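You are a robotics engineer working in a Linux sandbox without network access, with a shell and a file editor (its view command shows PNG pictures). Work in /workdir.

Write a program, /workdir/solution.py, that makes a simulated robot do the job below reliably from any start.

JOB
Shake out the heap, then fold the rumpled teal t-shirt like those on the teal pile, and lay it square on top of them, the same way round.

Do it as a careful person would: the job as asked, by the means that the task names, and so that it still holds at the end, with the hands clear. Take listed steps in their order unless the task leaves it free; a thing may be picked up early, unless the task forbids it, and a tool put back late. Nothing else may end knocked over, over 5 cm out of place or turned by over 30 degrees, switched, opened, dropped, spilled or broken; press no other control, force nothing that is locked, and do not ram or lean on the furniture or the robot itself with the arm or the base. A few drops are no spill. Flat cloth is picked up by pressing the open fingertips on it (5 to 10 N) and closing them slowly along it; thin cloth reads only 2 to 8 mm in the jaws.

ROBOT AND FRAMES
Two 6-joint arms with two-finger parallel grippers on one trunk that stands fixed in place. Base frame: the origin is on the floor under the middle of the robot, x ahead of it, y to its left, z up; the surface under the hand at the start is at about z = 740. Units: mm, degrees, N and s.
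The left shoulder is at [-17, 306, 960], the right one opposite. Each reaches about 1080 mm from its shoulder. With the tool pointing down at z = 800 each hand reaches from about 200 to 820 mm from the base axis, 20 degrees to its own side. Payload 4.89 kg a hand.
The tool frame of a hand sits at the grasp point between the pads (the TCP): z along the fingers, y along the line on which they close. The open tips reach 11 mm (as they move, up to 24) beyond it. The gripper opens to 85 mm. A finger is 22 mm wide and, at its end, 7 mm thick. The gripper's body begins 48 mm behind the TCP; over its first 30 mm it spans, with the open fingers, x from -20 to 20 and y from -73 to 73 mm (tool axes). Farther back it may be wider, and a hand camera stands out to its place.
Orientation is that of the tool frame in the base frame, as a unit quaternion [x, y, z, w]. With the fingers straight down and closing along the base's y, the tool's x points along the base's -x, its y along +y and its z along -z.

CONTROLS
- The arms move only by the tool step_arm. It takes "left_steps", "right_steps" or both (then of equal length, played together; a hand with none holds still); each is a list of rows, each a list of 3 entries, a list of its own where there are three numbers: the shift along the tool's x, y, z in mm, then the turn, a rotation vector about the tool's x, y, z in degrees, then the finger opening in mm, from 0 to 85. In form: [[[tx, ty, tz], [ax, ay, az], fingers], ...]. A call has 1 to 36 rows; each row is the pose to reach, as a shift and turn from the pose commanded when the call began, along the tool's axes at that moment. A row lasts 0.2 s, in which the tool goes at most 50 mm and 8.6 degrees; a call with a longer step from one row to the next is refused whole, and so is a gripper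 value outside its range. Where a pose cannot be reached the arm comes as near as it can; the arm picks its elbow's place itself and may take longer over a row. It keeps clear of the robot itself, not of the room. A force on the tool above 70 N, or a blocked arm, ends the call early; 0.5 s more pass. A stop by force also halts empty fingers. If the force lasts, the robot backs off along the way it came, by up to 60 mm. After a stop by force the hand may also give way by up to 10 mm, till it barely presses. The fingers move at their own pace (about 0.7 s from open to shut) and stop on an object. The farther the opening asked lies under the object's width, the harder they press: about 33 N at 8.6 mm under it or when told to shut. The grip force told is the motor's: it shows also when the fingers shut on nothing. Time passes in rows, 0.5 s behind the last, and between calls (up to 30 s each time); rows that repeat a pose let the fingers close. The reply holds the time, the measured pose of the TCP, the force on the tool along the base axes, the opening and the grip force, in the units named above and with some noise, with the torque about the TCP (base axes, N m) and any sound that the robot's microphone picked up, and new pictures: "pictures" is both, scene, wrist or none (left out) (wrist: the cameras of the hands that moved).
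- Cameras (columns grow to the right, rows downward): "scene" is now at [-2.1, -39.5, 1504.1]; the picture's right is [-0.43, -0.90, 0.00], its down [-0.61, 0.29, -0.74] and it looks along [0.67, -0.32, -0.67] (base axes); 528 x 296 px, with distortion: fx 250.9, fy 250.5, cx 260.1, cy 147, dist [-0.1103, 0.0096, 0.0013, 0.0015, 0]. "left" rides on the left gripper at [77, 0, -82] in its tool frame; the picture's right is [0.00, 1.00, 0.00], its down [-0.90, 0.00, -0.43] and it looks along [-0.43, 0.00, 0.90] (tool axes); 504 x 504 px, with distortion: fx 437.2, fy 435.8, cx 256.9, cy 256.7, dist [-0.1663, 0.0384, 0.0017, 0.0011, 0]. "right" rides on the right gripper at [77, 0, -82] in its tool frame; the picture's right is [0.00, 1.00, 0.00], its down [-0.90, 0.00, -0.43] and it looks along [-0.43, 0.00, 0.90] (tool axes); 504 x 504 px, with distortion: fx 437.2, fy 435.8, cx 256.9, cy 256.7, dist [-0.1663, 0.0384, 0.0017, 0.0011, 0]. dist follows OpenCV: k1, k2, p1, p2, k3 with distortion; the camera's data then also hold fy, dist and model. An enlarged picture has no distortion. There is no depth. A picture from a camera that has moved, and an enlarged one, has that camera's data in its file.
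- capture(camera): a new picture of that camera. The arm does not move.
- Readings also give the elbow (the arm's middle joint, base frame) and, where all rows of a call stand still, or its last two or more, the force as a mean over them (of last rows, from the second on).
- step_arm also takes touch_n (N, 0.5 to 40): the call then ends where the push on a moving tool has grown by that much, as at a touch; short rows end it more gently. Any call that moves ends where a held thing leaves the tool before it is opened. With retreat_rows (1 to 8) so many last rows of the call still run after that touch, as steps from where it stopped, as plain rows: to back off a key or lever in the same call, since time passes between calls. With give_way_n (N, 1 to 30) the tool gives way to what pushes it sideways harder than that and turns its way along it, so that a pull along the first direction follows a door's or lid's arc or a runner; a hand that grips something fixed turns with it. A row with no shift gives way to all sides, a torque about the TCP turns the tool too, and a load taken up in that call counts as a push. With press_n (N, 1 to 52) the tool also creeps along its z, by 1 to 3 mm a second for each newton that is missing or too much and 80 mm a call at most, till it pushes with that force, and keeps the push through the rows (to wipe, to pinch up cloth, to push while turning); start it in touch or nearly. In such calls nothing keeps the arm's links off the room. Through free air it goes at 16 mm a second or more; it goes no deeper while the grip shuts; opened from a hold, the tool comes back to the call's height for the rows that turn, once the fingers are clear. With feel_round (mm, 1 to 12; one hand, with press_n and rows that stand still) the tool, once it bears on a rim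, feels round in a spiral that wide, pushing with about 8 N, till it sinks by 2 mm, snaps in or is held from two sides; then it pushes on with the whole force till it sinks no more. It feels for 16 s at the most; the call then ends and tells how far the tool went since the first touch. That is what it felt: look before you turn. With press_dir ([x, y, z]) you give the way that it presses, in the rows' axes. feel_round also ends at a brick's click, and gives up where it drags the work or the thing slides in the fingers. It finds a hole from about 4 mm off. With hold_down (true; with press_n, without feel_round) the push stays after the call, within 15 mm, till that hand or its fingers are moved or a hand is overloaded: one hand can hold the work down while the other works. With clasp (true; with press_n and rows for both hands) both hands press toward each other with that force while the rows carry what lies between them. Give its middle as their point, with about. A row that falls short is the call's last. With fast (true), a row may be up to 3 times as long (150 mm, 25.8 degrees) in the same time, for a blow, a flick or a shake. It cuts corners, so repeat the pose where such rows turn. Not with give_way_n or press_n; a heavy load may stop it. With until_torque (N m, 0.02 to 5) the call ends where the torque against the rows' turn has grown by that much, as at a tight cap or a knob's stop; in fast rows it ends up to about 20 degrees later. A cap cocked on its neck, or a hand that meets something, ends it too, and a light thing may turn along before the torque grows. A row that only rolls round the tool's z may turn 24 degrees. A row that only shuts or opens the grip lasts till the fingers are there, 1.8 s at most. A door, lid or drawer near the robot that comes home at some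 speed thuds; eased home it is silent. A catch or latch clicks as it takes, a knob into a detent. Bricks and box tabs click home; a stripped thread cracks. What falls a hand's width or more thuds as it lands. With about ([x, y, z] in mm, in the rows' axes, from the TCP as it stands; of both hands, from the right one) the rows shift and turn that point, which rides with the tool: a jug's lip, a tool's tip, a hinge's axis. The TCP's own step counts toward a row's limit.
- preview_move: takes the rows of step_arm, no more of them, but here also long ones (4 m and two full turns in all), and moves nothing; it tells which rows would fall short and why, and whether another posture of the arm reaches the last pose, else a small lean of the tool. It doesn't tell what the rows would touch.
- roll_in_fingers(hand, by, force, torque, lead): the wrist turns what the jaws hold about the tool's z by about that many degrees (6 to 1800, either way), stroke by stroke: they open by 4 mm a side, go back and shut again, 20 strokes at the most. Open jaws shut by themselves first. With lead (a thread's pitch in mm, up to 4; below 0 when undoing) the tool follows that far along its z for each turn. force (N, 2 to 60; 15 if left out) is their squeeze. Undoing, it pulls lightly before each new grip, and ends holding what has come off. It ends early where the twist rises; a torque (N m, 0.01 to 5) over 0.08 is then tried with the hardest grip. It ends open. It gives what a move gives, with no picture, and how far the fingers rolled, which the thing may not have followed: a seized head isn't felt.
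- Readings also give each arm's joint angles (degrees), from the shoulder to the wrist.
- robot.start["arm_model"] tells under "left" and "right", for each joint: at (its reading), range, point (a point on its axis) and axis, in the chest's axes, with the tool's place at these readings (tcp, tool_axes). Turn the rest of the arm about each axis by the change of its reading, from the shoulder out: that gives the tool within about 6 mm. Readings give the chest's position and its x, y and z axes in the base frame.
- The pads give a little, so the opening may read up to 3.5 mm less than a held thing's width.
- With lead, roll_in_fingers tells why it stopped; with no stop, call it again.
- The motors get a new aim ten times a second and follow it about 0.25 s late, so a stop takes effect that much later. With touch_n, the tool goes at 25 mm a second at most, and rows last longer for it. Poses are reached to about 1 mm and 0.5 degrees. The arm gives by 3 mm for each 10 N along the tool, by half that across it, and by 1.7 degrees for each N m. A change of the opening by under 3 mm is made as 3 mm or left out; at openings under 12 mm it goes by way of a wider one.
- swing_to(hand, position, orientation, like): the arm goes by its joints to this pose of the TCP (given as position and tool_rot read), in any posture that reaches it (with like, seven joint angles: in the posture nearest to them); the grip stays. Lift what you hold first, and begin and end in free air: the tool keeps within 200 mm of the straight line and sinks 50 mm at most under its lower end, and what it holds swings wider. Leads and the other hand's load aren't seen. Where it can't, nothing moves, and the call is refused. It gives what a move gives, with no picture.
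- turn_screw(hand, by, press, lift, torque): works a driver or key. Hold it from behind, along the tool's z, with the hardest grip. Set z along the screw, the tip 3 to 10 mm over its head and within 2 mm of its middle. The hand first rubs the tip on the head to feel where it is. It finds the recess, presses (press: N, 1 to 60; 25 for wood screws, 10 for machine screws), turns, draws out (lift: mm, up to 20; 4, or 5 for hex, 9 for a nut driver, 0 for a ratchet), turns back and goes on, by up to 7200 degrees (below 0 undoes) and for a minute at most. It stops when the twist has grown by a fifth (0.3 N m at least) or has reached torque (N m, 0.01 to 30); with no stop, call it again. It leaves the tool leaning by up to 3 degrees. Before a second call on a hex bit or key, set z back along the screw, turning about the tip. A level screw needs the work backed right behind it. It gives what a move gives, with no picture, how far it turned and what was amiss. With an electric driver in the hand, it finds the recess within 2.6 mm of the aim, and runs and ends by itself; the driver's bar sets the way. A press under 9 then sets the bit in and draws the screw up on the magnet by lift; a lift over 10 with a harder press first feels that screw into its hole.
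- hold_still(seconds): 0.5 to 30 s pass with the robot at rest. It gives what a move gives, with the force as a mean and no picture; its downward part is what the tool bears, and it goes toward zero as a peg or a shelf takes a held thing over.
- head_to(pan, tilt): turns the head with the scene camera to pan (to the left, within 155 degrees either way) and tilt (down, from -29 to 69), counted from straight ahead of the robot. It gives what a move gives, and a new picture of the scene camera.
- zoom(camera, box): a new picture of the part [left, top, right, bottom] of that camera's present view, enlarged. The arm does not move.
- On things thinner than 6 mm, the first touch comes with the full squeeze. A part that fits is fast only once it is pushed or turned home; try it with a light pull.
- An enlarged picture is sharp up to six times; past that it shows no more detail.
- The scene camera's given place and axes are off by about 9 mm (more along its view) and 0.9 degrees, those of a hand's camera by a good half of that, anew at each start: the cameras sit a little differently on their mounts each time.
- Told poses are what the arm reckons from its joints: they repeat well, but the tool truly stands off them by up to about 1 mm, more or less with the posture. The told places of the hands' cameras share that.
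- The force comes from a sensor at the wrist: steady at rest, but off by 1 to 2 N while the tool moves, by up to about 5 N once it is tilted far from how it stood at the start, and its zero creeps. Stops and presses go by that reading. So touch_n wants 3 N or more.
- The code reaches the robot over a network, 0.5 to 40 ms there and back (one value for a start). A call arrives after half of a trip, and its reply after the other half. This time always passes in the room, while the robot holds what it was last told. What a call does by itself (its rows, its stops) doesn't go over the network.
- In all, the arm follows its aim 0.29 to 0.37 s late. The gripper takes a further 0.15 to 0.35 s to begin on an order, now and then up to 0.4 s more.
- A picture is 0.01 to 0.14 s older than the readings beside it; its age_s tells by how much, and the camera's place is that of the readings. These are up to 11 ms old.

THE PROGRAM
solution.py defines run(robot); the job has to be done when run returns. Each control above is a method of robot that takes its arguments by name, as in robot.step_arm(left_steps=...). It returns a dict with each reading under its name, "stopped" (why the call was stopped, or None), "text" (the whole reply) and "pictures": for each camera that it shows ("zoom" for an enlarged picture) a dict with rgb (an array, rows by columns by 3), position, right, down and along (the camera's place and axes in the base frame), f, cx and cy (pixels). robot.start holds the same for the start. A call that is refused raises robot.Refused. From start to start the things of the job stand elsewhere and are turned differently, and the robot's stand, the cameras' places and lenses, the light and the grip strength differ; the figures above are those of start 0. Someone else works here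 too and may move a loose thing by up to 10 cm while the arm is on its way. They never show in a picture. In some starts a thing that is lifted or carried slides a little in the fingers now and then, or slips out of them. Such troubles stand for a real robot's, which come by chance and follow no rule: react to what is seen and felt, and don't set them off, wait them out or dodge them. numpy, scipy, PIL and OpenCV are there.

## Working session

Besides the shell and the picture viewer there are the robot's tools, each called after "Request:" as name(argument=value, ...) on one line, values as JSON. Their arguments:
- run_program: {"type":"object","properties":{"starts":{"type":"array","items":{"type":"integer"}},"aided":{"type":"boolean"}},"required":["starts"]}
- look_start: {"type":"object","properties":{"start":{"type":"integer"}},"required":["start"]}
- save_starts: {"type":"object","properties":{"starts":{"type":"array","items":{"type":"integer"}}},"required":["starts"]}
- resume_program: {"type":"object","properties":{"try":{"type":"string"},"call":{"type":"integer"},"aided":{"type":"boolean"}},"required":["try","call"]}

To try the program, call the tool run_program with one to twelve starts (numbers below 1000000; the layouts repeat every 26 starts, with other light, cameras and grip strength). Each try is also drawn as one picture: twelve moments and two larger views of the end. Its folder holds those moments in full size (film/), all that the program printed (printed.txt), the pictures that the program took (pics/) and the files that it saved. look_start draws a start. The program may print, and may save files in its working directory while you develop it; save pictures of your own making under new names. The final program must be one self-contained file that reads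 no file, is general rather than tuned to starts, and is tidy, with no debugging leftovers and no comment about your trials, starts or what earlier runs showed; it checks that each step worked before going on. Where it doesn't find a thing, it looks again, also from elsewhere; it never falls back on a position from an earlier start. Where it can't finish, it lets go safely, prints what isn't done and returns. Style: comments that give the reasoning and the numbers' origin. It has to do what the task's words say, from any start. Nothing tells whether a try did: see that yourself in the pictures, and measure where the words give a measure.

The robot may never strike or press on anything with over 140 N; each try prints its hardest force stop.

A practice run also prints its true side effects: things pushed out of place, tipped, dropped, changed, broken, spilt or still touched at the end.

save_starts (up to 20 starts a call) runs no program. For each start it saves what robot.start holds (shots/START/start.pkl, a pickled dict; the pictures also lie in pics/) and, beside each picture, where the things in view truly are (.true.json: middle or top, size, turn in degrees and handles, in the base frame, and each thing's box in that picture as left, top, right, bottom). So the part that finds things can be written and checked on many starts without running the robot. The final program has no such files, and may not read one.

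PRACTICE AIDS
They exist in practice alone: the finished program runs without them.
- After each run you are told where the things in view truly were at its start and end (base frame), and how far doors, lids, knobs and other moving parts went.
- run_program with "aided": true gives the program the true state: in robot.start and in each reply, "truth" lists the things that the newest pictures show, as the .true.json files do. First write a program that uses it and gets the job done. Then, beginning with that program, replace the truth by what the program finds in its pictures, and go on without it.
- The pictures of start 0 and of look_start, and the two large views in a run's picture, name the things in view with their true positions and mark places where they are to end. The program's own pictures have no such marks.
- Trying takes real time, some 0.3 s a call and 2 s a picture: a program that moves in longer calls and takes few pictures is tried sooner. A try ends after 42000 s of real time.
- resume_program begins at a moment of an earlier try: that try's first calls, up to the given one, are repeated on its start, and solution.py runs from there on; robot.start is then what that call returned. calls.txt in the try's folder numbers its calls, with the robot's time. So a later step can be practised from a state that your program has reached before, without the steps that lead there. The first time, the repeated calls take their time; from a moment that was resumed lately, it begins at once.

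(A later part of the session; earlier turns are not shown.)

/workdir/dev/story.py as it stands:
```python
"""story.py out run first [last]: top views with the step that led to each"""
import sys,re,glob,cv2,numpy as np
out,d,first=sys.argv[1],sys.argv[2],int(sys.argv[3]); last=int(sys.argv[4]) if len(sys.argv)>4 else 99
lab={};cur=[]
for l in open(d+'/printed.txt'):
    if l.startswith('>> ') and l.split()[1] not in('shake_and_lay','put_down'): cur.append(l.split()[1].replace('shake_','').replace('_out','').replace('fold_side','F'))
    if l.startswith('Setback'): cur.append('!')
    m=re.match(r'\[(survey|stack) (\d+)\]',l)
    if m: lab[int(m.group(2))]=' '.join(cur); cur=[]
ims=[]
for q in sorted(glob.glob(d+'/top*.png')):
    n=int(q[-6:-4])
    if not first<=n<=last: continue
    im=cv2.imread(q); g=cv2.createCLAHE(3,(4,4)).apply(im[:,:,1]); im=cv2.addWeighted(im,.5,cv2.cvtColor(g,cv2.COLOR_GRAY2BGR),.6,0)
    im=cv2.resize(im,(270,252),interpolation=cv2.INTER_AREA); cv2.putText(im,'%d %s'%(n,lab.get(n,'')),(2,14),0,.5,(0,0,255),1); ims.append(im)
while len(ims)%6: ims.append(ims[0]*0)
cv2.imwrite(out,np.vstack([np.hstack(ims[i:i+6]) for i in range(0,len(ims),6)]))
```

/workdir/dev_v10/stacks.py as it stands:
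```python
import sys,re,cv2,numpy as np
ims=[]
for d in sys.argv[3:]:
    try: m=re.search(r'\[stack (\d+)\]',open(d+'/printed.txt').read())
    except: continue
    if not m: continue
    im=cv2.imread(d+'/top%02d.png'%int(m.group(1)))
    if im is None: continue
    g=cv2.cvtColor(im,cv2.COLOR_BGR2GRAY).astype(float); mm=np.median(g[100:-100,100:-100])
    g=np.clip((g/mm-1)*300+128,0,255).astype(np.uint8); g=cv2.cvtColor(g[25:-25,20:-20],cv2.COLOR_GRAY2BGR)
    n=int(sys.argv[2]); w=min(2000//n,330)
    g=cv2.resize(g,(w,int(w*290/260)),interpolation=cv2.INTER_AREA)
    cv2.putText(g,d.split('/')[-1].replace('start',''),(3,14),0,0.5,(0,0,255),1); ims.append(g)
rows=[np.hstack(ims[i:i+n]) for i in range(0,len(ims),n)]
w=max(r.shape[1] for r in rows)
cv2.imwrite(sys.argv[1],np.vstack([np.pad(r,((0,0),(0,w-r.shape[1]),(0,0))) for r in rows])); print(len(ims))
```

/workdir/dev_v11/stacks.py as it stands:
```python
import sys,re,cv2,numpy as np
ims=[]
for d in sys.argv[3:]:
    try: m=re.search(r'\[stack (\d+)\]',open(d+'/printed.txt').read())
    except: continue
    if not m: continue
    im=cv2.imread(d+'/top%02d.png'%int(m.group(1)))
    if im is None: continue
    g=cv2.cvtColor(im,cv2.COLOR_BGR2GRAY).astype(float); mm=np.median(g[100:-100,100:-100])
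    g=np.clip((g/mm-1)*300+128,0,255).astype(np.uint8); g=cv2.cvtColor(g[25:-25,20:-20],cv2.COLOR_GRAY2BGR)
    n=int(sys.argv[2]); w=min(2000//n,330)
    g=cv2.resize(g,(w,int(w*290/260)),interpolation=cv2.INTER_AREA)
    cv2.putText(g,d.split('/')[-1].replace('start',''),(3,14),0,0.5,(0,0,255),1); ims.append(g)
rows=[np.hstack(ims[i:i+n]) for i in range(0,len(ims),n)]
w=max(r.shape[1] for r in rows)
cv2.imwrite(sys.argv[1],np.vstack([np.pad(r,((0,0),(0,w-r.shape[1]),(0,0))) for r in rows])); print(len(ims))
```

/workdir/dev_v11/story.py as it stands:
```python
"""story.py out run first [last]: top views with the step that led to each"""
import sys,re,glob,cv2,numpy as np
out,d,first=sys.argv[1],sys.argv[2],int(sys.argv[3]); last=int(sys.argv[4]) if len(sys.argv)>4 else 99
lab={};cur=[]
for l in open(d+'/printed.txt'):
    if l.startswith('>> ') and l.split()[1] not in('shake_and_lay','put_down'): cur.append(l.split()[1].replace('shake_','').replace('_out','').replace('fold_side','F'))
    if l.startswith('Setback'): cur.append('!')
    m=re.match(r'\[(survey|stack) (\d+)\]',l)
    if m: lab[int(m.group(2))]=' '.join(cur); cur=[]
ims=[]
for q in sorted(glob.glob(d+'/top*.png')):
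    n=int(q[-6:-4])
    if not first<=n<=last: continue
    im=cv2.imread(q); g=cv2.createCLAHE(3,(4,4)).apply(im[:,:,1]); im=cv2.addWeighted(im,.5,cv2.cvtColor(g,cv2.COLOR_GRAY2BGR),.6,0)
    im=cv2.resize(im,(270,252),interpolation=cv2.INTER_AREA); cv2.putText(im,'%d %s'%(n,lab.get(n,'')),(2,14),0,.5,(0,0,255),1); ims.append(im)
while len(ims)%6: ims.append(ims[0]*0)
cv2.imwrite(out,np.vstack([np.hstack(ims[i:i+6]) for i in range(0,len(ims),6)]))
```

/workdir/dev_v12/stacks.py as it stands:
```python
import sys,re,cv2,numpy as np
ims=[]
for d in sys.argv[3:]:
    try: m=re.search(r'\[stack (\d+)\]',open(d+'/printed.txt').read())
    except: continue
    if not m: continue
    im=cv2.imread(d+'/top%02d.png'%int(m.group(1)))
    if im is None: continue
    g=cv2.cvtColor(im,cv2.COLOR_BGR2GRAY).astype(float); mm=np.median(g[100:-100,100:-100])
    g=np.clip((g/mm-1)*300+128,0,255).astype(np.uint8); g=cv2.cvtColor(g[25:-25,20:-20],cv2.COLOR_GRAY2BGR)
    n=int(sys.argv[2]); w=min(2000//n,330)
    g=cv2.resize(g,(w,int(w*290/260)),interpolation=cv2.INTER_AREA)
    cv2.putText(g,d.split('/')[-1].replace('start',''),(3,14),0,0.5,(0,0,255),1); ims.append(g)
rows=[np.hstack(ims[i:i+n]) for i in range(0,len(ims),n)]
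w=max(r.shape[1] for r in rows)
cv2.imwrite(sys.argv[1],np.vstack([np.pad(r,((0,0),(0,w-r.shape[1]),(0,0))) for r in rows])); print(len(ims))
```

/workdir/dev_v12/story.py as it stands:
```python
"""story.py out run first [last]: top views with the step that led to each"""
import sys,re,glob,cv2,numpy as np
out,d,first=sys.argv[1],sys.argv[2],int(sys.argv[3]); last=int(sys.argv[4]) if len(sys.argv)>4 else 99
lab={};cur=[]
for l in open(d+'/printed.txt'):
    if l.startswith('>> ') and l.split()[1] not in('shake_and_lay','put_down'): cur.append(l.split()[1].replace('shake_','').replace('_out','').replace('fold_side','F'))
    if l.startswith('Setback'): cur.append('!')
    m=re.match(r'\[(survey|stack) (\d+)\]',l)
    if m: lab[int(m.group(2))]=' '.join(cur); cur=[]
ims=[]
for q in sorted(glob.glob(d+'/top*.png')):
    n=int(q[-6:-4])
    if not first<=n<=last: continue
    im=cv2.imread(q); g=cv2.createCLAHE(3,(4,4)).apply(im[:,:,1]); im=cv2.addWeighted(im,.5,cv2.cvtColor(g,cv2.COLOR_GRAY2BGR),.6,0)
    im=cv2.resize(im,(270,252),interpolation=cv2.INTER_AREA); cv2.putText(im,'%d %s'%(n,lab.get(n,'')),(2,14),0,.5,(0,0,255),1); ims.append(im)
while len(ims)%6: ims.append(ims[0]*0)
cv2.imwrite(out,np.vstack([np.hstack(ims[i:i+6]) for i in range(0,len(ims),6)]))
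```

```bash
cd /workdir && python3 dev/stacks.py view/a.png 4 runs/040_start267 runs/040_start268 runs/040_start269 runs/040_start270 runs/040_start273 runs/040_start274 runs/040_start275 runs/040_start266; python3 dev/judge.py runs/040_start2* 2>&1 | cut -c1-220 | head -40; cat dev/judge.py | head -60
```

```text
8
266 not on pile
267 FL [93. 91.] FR [  85. -101.] NL [-110.   79.] NR [-105.  -88.] w 192/167 neck [98. -4.] top 820 | strip [176. 178. 175. 178. 184. 189.] neck 7 collar 7 print 10 | stack [170. 180. 190. 198. 198.] [200. 225.] 0.88
268 FL [89. 84.] FR [ 87. -91.] NL [-103.   78.] NR [-111.  -84.] w 175/163 neck [97. -4.] top 819 | strip [160. 161. 162. 162. 168. 172.] neck -1 collar 0 print 2 | stack [158. 164. 172. 181. 182.] [183. 219.] 0.88
269 FL [91. 99.] FR [ 72. -99.] NL [-106.   83.] NR [-115.  -77.] w 198/160 neck [92.  4.] top 823 | strip [157. 162. 168. 171. 178. 183.] neck 15 collar 13 print 10 | stack [165. 178. 188. 195. 193.] [198. 220.] 0.87
270 FL [91. 85.] FR [ 90. -88.] NL [-109.   82.] NR [-115.  -86.] w 173/168 neck [93.  8.] top 824 | strip [170. 169. 169. 170. 175. 179.] neck 13 collar 10 print 9 | stack [163. 167. 170. 174. 174.] [175. 222.] 0.92
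271 not on pile
272 not on pile
273 FL [87. 93.] FR [ 98. -77.] NL [-105.   77.] NR [-102.  -80.] w 170/157 neck [98. 13.] top 826 | strip [168. 166. 166. 165. 171. 171.] neck 3 collar 4 print 9 | stack [155. 161. 170. 179. 175.] [182. 219.] 0.88
274 not on pile
275 FL [88. 92.] FR [ 90. -99.] NL [-108.   82.] NR [-114.  -85.] w 191/167 neck [100.  -5.] top 823 | strip [185. 178. 176. 178. 186. 192.] neck 7 collar 9 print 3 | stack [172. 178. 187. 196. 195.] [198. 226.] 0.88
276 not on pile
277 not on pile
import sys,re,json,ast,glob,pickle,numpy as np,cv2
exec(open('/workdir/dev/p1_vision.py').read())
np.set_printoptions(precision=0,suppress=True,linewidth=200)
def load(q):
    x=pickle.load(open(q,'rb')); return Shape(*x[:3],np.zeros(len(x[0]),bool))
for d in sys.argv[1:]:
    k=int(d.rstrip('/').split('start')[1]); L=open(d+'/printed.txt').read().split('\n')
    T=json.load(open(f'/workdir/shots/{k%26}/pics/000_scene.true.json'))['things'][1]
    f=Frame(T['centre'][:2],unit(T['yaw']+90))
    tr=[ast.literal_eval(l.split('truth',1)[1].strip()) for i,l in enumerate(L) if l.startswith('    truth')]
    if not tr: continue
    t=tr[-1]; c=f.of(np.array(t['corners'])[:,:2]); 
    if np.abs(c).max()>250: print(k,'not on pile'); continue
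    g=lambda a,b:c[np.argmax(a*c[:,0]+b*c[:,1])]
    FL,FR,NL,NR=g(1,1),g(1,-1),g(-1,1),g(-1,-1)
    sh=[load(q) for q in sorted(glob.glob(d+'/shape*.pkl'))]; o=sh[-1].outline; p=f.of(o)
    prof=[np.ptp(p[np.abs(p[:,0]-s)<3,1]) for s in (-90,-45,0,45,75)]
    r=cv2.minAreaRect(o.astype(np.float32))[1]
    so=[x for x in sh if x.middle[1]>-100][-1]; ob=Oblong(so,np.array([1.,0])); q=ob.frame.of(so.outline)
    sp=[np.ptp(q[np.abs(q[:,0]-s)<3,1]) for s in (-195,-110,-10,60,120,170)]
    sn=[ob.frame.of(x['neck'][:2])[1] for x in tr if x['centre'][1]>-100][-1]
    print('%2d'%k,'FL',FL,'FR',FR,'NL',NL,'NR',NR,'w %.0f/%.0f'%(FL[1]-FR[1],NL[1]-NR[1]),'neck',f.of(t['neck'][:2]),'top %d'%t['top_z'],'| strip',np.array(sp),'neck %.0f collar %.0f print %.0f'%(sn,ob.frame.of(collar_of(so,ob.frame))[1],ob.frame.of(so.print)[:,1].mean()),'| stack',np.array(prof),np.array(sorted(r)),'%.2f'%(cv2.contourArea(o.astype(np.float32))/np.prod(r)))
```

View /workdir/view/a.png

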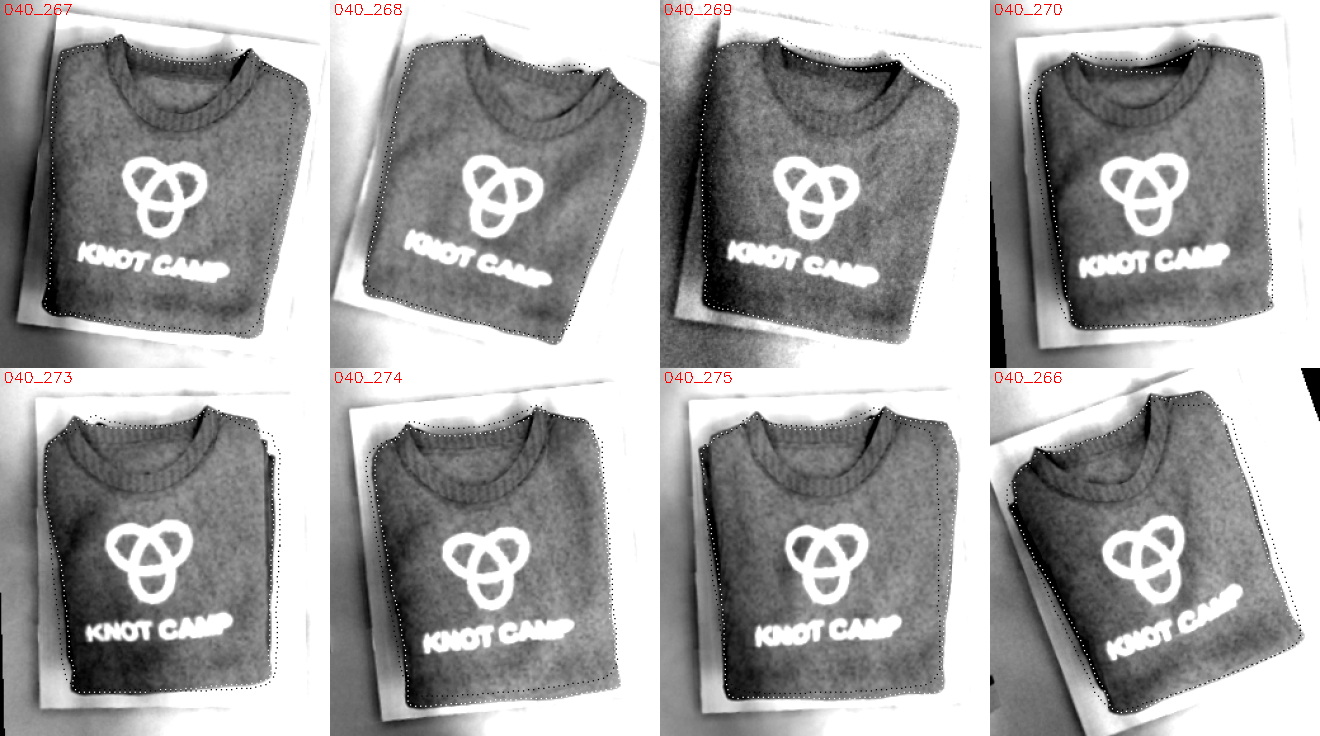

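```bash
cd /workdir && grep -v '^ *$' runs/040_start274/printed.txt | sed '/solution.py/,$d' | grep -vE '^    truth|shift|piles|^\[survey|^pile|lifted|tips' | cut -c1-170 | tail -62; python3 dev/story.py view/a.png runs/040_start274 6
```

```text
inspect None
Again, since of a test.
>> take_off_pile t 165.2
[pinched] real 2157 t 175 L z818.9 F5.7 o2.8 g6 R z820.4 F5.8 o6.0 g16
    span 114.0
>> shake_and_lay t 180.4
    spread False 392.7 [349.5  56.1] 3.8 L [151. 134. 124. 177. 140.  98.] R [85. 91. 99. 95. 71. 63.] hem False
>> shake_out t 193.5
[pinched] real 2610 t 207 L z766.8 F2.3 o2.5 g15 R z771.5 F1.0 o3.5 g26
    span 473.3
>> shake_and_lay t 216.0
    spread False 100.9 [775.3 175.2] 60.3 L [136.  92.   0.   0.   0.   0.] R [44.  2.  0.  0.  0.  0.] hem False
>> shake_out t 226.3
[pinched] real 2939 t 235 L z766.1 F5.4 o2.0 g23 R z766.6 F6.0 o2.0 g23
    span 265.8
>> shake_and_lay t 242.1
    spread False 388.9 [345.1 134.5] -16.7 L [172. 148. 170. 191. 199.  60.] R [ 98. 159.  88.  75.  52.  57.] hem False
>> shake_out t 253.6
[pinched] real 3258 t 267 L z767.4 F1.1 o2.5 g25 R z767.2 F5.9 o2.8 g25
    span 428.4
>> shake_and_lay t 275.7
    spread False 315.2 [634.2 184.7] -54.7 L [207. 158.  86.  34.  -9.   0.] R [122. 218. 195. 135.  82.   0.] hem True
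>> lay_out t 286.1 -1
[pinched] real 3715 t 299 L z766.4 F5.4 o3.5 g24 R z767.0 F6.6 o3.5 g6
    spread False 421.9 [286.4 103. ] -0.1 L [157. 160. 151. 154. 156. 145.] R [106. 131. 126. 121. 148. 103.] hem False
>> shake_out t 316.5
[pinched] real 4160 t 329 L z766.5 F5.9 o1.5 g24 R z766.8 F2.4 o2.5 g25
    span 465.4
>> shake_and_lay t 338.8
    not spread; hem True area 113767.7
>> lay_out t 349.3 1
[pinched] real 4539 t 362 L z766.5 F5.7 o3.2 g8 R z766.9 F5.9 o3.5 g7
    spread True 425.3 [291.4 105.2] -1.6 L [148. 143. 142. 156. 168. 155.] R [157. 149. 129. 167. 141. 126.] hem True
>> fold_side t 379.4 1
[REPINCH left] real 4848 t 390 L z766.5 F5.8 o2.8 g8 R z766.8 F5.9 o3.5 g8
[pinched] real 5053 t 400 L z766.8 F6.2 o6.5 g3 R z766.6 F5.9 o3.5 g8
    spread True 431.5 [283.6  77. ] 2.3 L [123. 114. 115. 106. 105. 108.] R [113. 111.  96. 145. 128. 107.] hem False
>> fold_side t 411.8 -1
[pinched] real 5259 t 419 L z766.3 F6.0 o4.0 g24 R z766.7 F6.0 o3.5 g25
    spread True 424.5 [292.2  95.4] -2.2 L [100. 104. 103. 102. 107. 111.] R [133. 115.  95.  94.  99.  97.] hem False
>> fold_side t 430.3 -1
[pinched] real 5463 t 438 L z766.6 F5.0 o4.8 g25 R z768.0 F5.5 o3.5 g24
    spread True 431.2 [285.4  73.1] -0.0 L [104. 104. 104. 102. 107. 111.] R [ 77.  81.  86.  88.  95. 100.] hem False
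>> put_on_pile t 449.2
[pinched] real 5765 t 462 L z768.4 F4.8 o6.8 g11 R z769.9 F7.0 o8.0 g14
[stack 17] real 6019 t 478 L z1022.6 F-0.3 o23.5 g0 R z1132.5 F-0.3 o24.5 g0
    excess [-0.1 16.5  3.7 12.8] overhang 7.1 collar [115.   -6.1] print 3432 pleat 9.4 -7.5
>> square_up t 478.0
[stack 18] real 6041 t 484 L z1023.0 F0.0 o23.5 g0 R z1132.1 F-0.2 o24.5 g0
    excess [ 0.2 13.4  3.3 12.6] overhang 6.9 collar [113.7  -6. ] print 3444 pleat 10.4 -7.2
inspect the shirt is not the size of the others
Again, since the shirt is not the size of the others.
>> take_off_pile t 484.5
[pinched] real 6232 t 496 L z819.4 F6.0 o2.8 g25 R z819.6 F5.9 o2.0 g7
    span 114.0
>> shake_and_lay t 501.5
    spread False 406.8 [327.5  76.6] 2.5 L [136. 136. 121. 148. 128. 104.] R [ 78.  80.  91. 124. 101.  84.] hem False
>> shake_out t 514.8
[pinched] real 6410 t 522 L z766.1 F6.3 o2.0 g24 R z766.8 F5.5 o2.5 g23
on.py", line 1444, in run
    print('RESULT', job.do())
                    ~~~~~~^^
```

View /workdir/view/a.png

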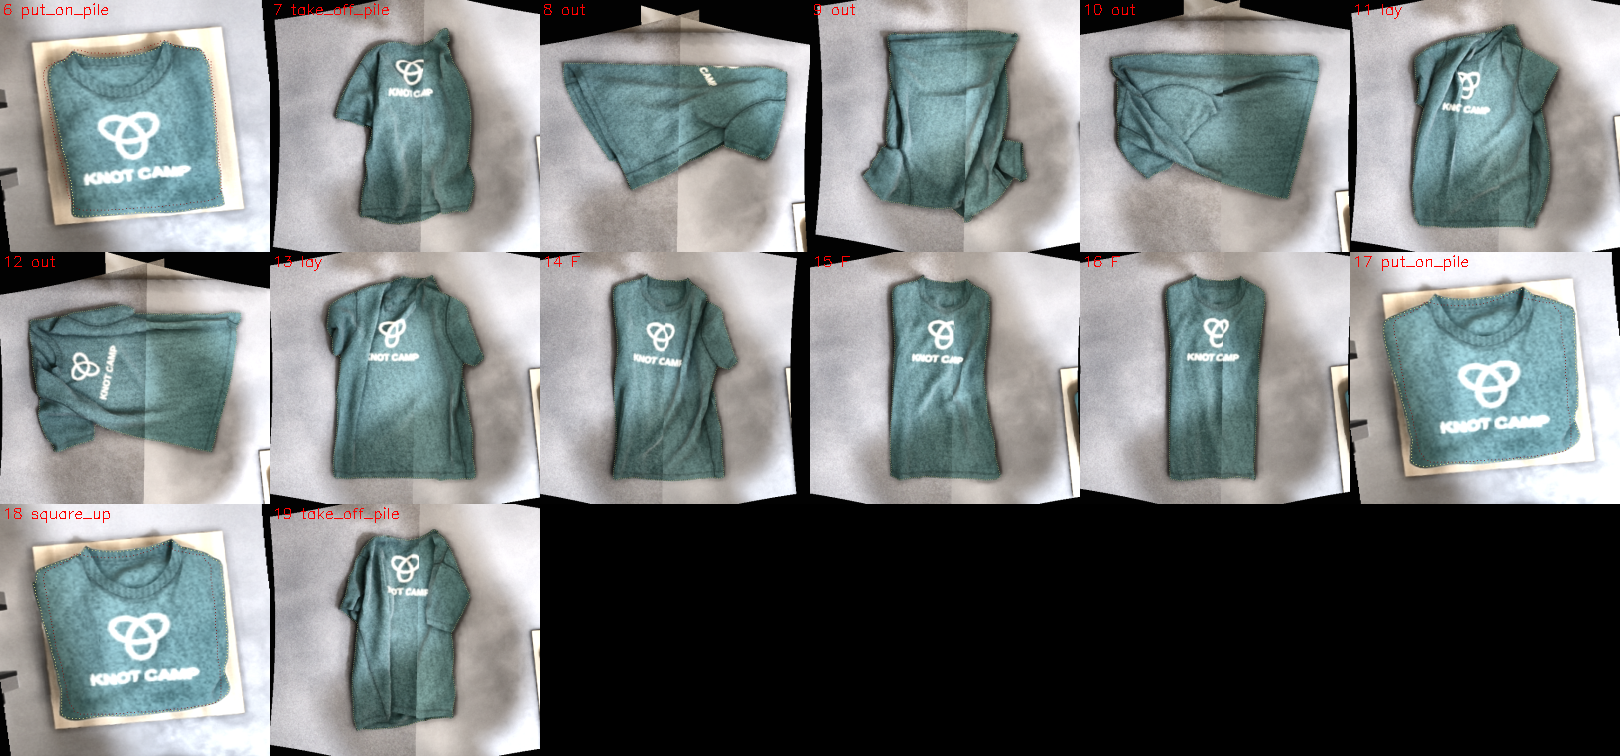

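```bash
cd /workdir && python3 dev/story.py view/a.png runs/040_start266 7; python3 dev/story.py view/b.png runs/040_start272 7;  python3 dev/story.py view/c.png runs/040_start276 7; python3 dev/story.py view/d.png runs/040_start268 7 11; python3 dev/story.py view/e.png runs/040_start270 7 11; python3 - <<'EOF'
import cv2,numpy as np
a=[cv2.imread(f'/workdir/view/{k}.png') for k in 'de']
print([x.shape for x in a])
cv2.imwrite('/workdir/view/d.png',np.vstack([x[:252] for x in a]))
EOF
```

```text
[(252, 1620, 3), (252, 1620, 3)]
```

View /workdir/view/a.png

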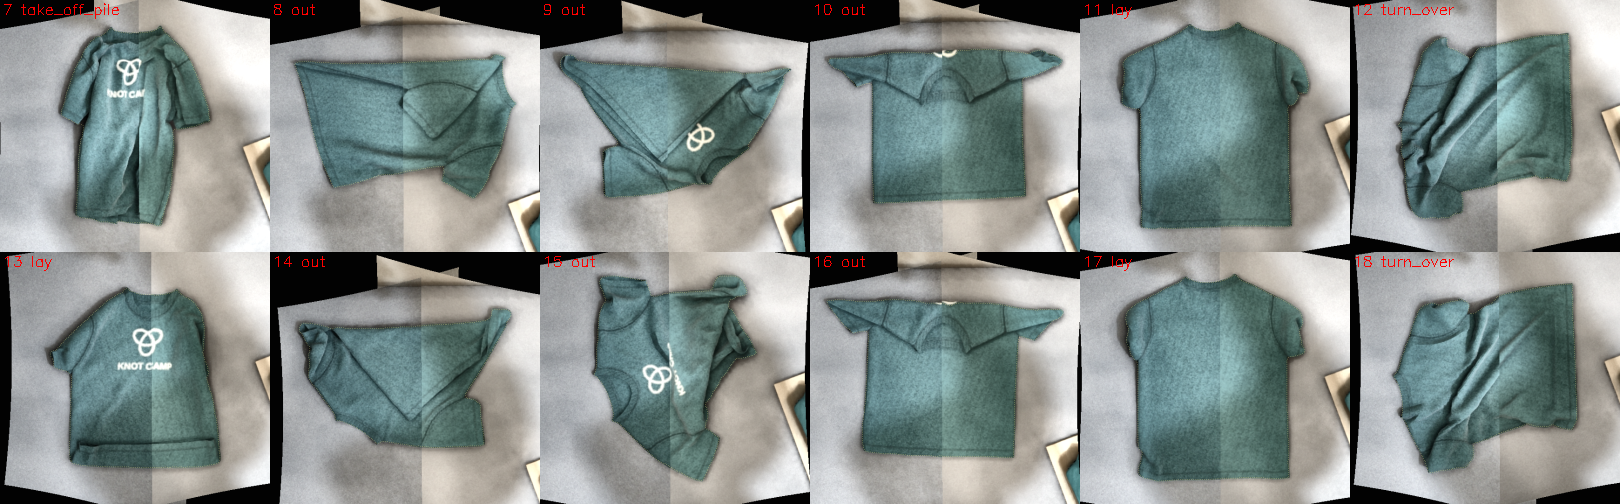

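View /workdir/view/b.png

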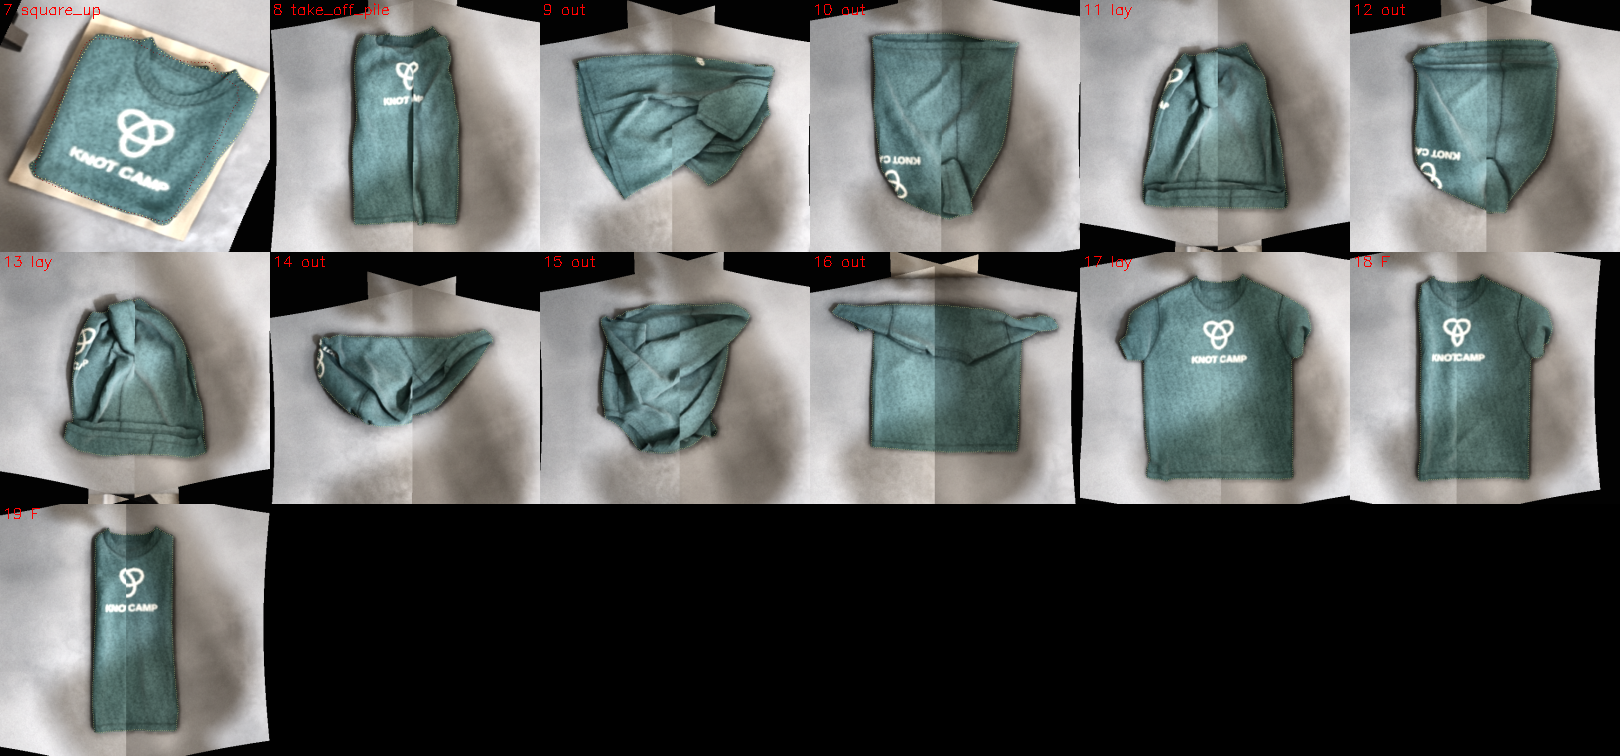

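View /workdir/view/c.png

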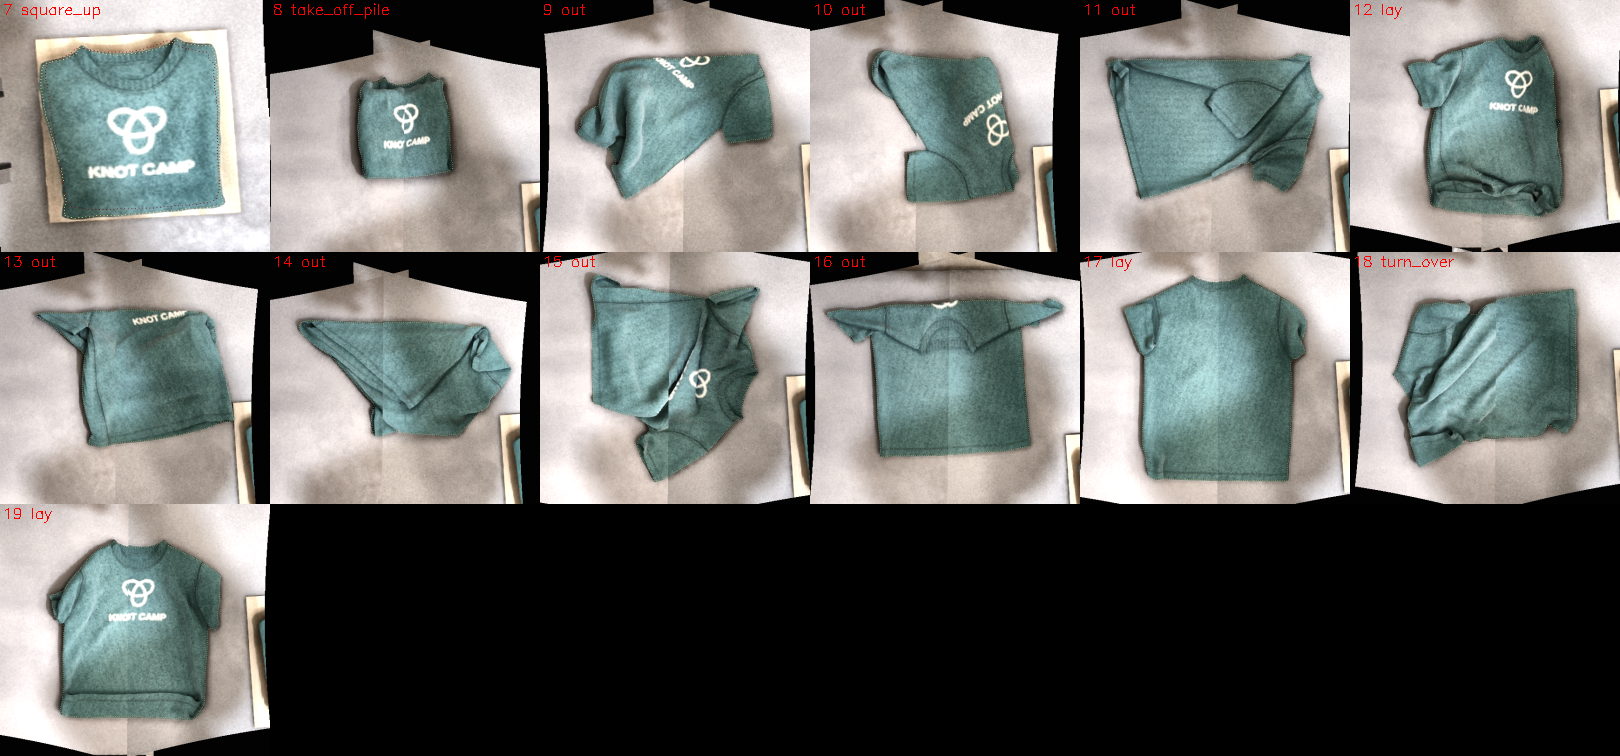

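View /workdir/view/d.png

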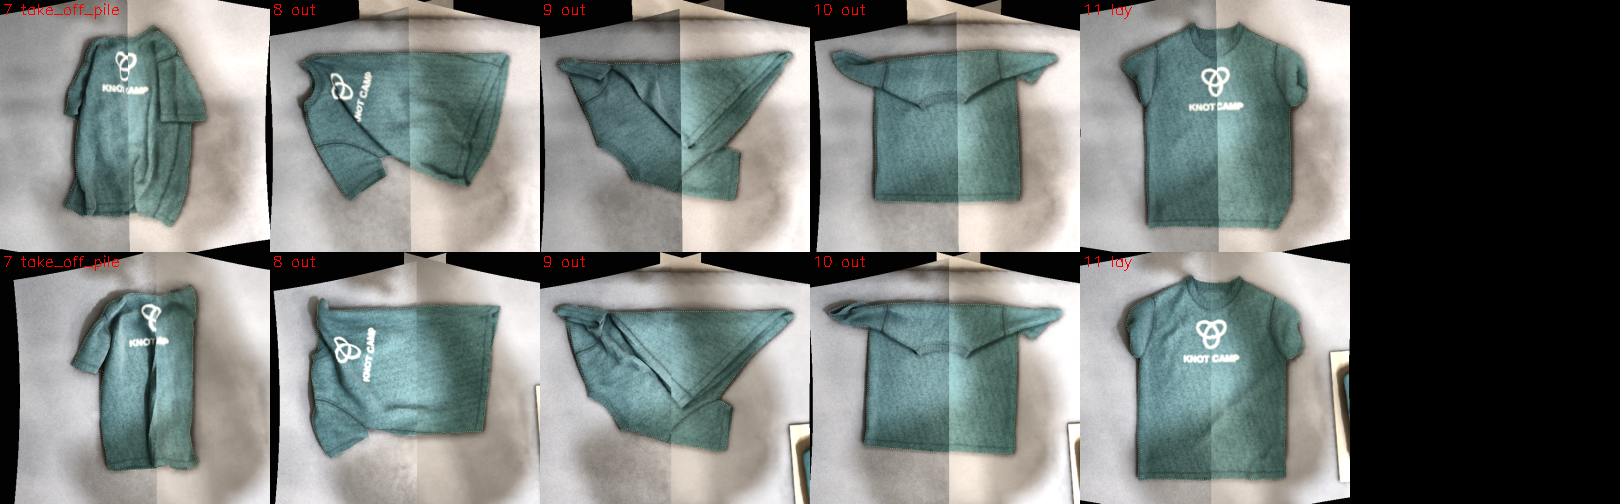

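```bash
cd /workdir && python3 dev/story.py view/a.png runs/040_start271 5; python3 dev/story.py view/b.png runs/040_start277 5;  python3 dev/story.py view/c.png runs/040_start269 3; cat dev/story.py
```

```text
"""story.py out run first [last]: top views with the step that led to each"""
import sys,re,glob,cv2,numpy as np
out,d,first=sys.argv[1],sys.argv[2],int(sys.argv[3]); last=int(sys.argv[4]) if len(sys.argv)>4 else 99
lab={};cur=[]
for l in open(d+'/printed.txt'):
    if l.startswith('>> ') and l.split()[1] not in('shake_and_lay','put_down'): cur.append(l.split()[1].replace('shake_','').replace('_out','').replace('fold_side','F'))
    if l.startswith('Setback'): cur.append('!')
    m=re.match(r'\[(survey|stack) (\d+)\]',l)
    if m: lab[int(m.group(2))]=' '.join(cur); cur=[]
ims=[]
for q in sorted(glob.glob(d+'/top*.png')):
    n=int(q[-6:-4])
    if not first<=n<=last: continue
    im=cv2.imread(q); g=cv2.createCLAHE(3,(4,4)).apply(im[:,:,1]); im=cv2.addWeighted(im,.5,cv2.cvtColor(g,cv2.COLOR_GRAY2BGR),.6,0)
    im=cv2.resize(im,(270,252),interpolation=cv2.INTER_AREA); cv2.putText(im,'%d %s'%(n,lab.get(n,'')),(2,14),0,.5,(0,0,255),1); ims.append(im)
while len(ims)%6: ims.append(ims[0]*0)
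cv2.imwrite(out,np.vstack([np.hstack(ims[i:i+6]) for i in range(0,len(ims),6)]))
```

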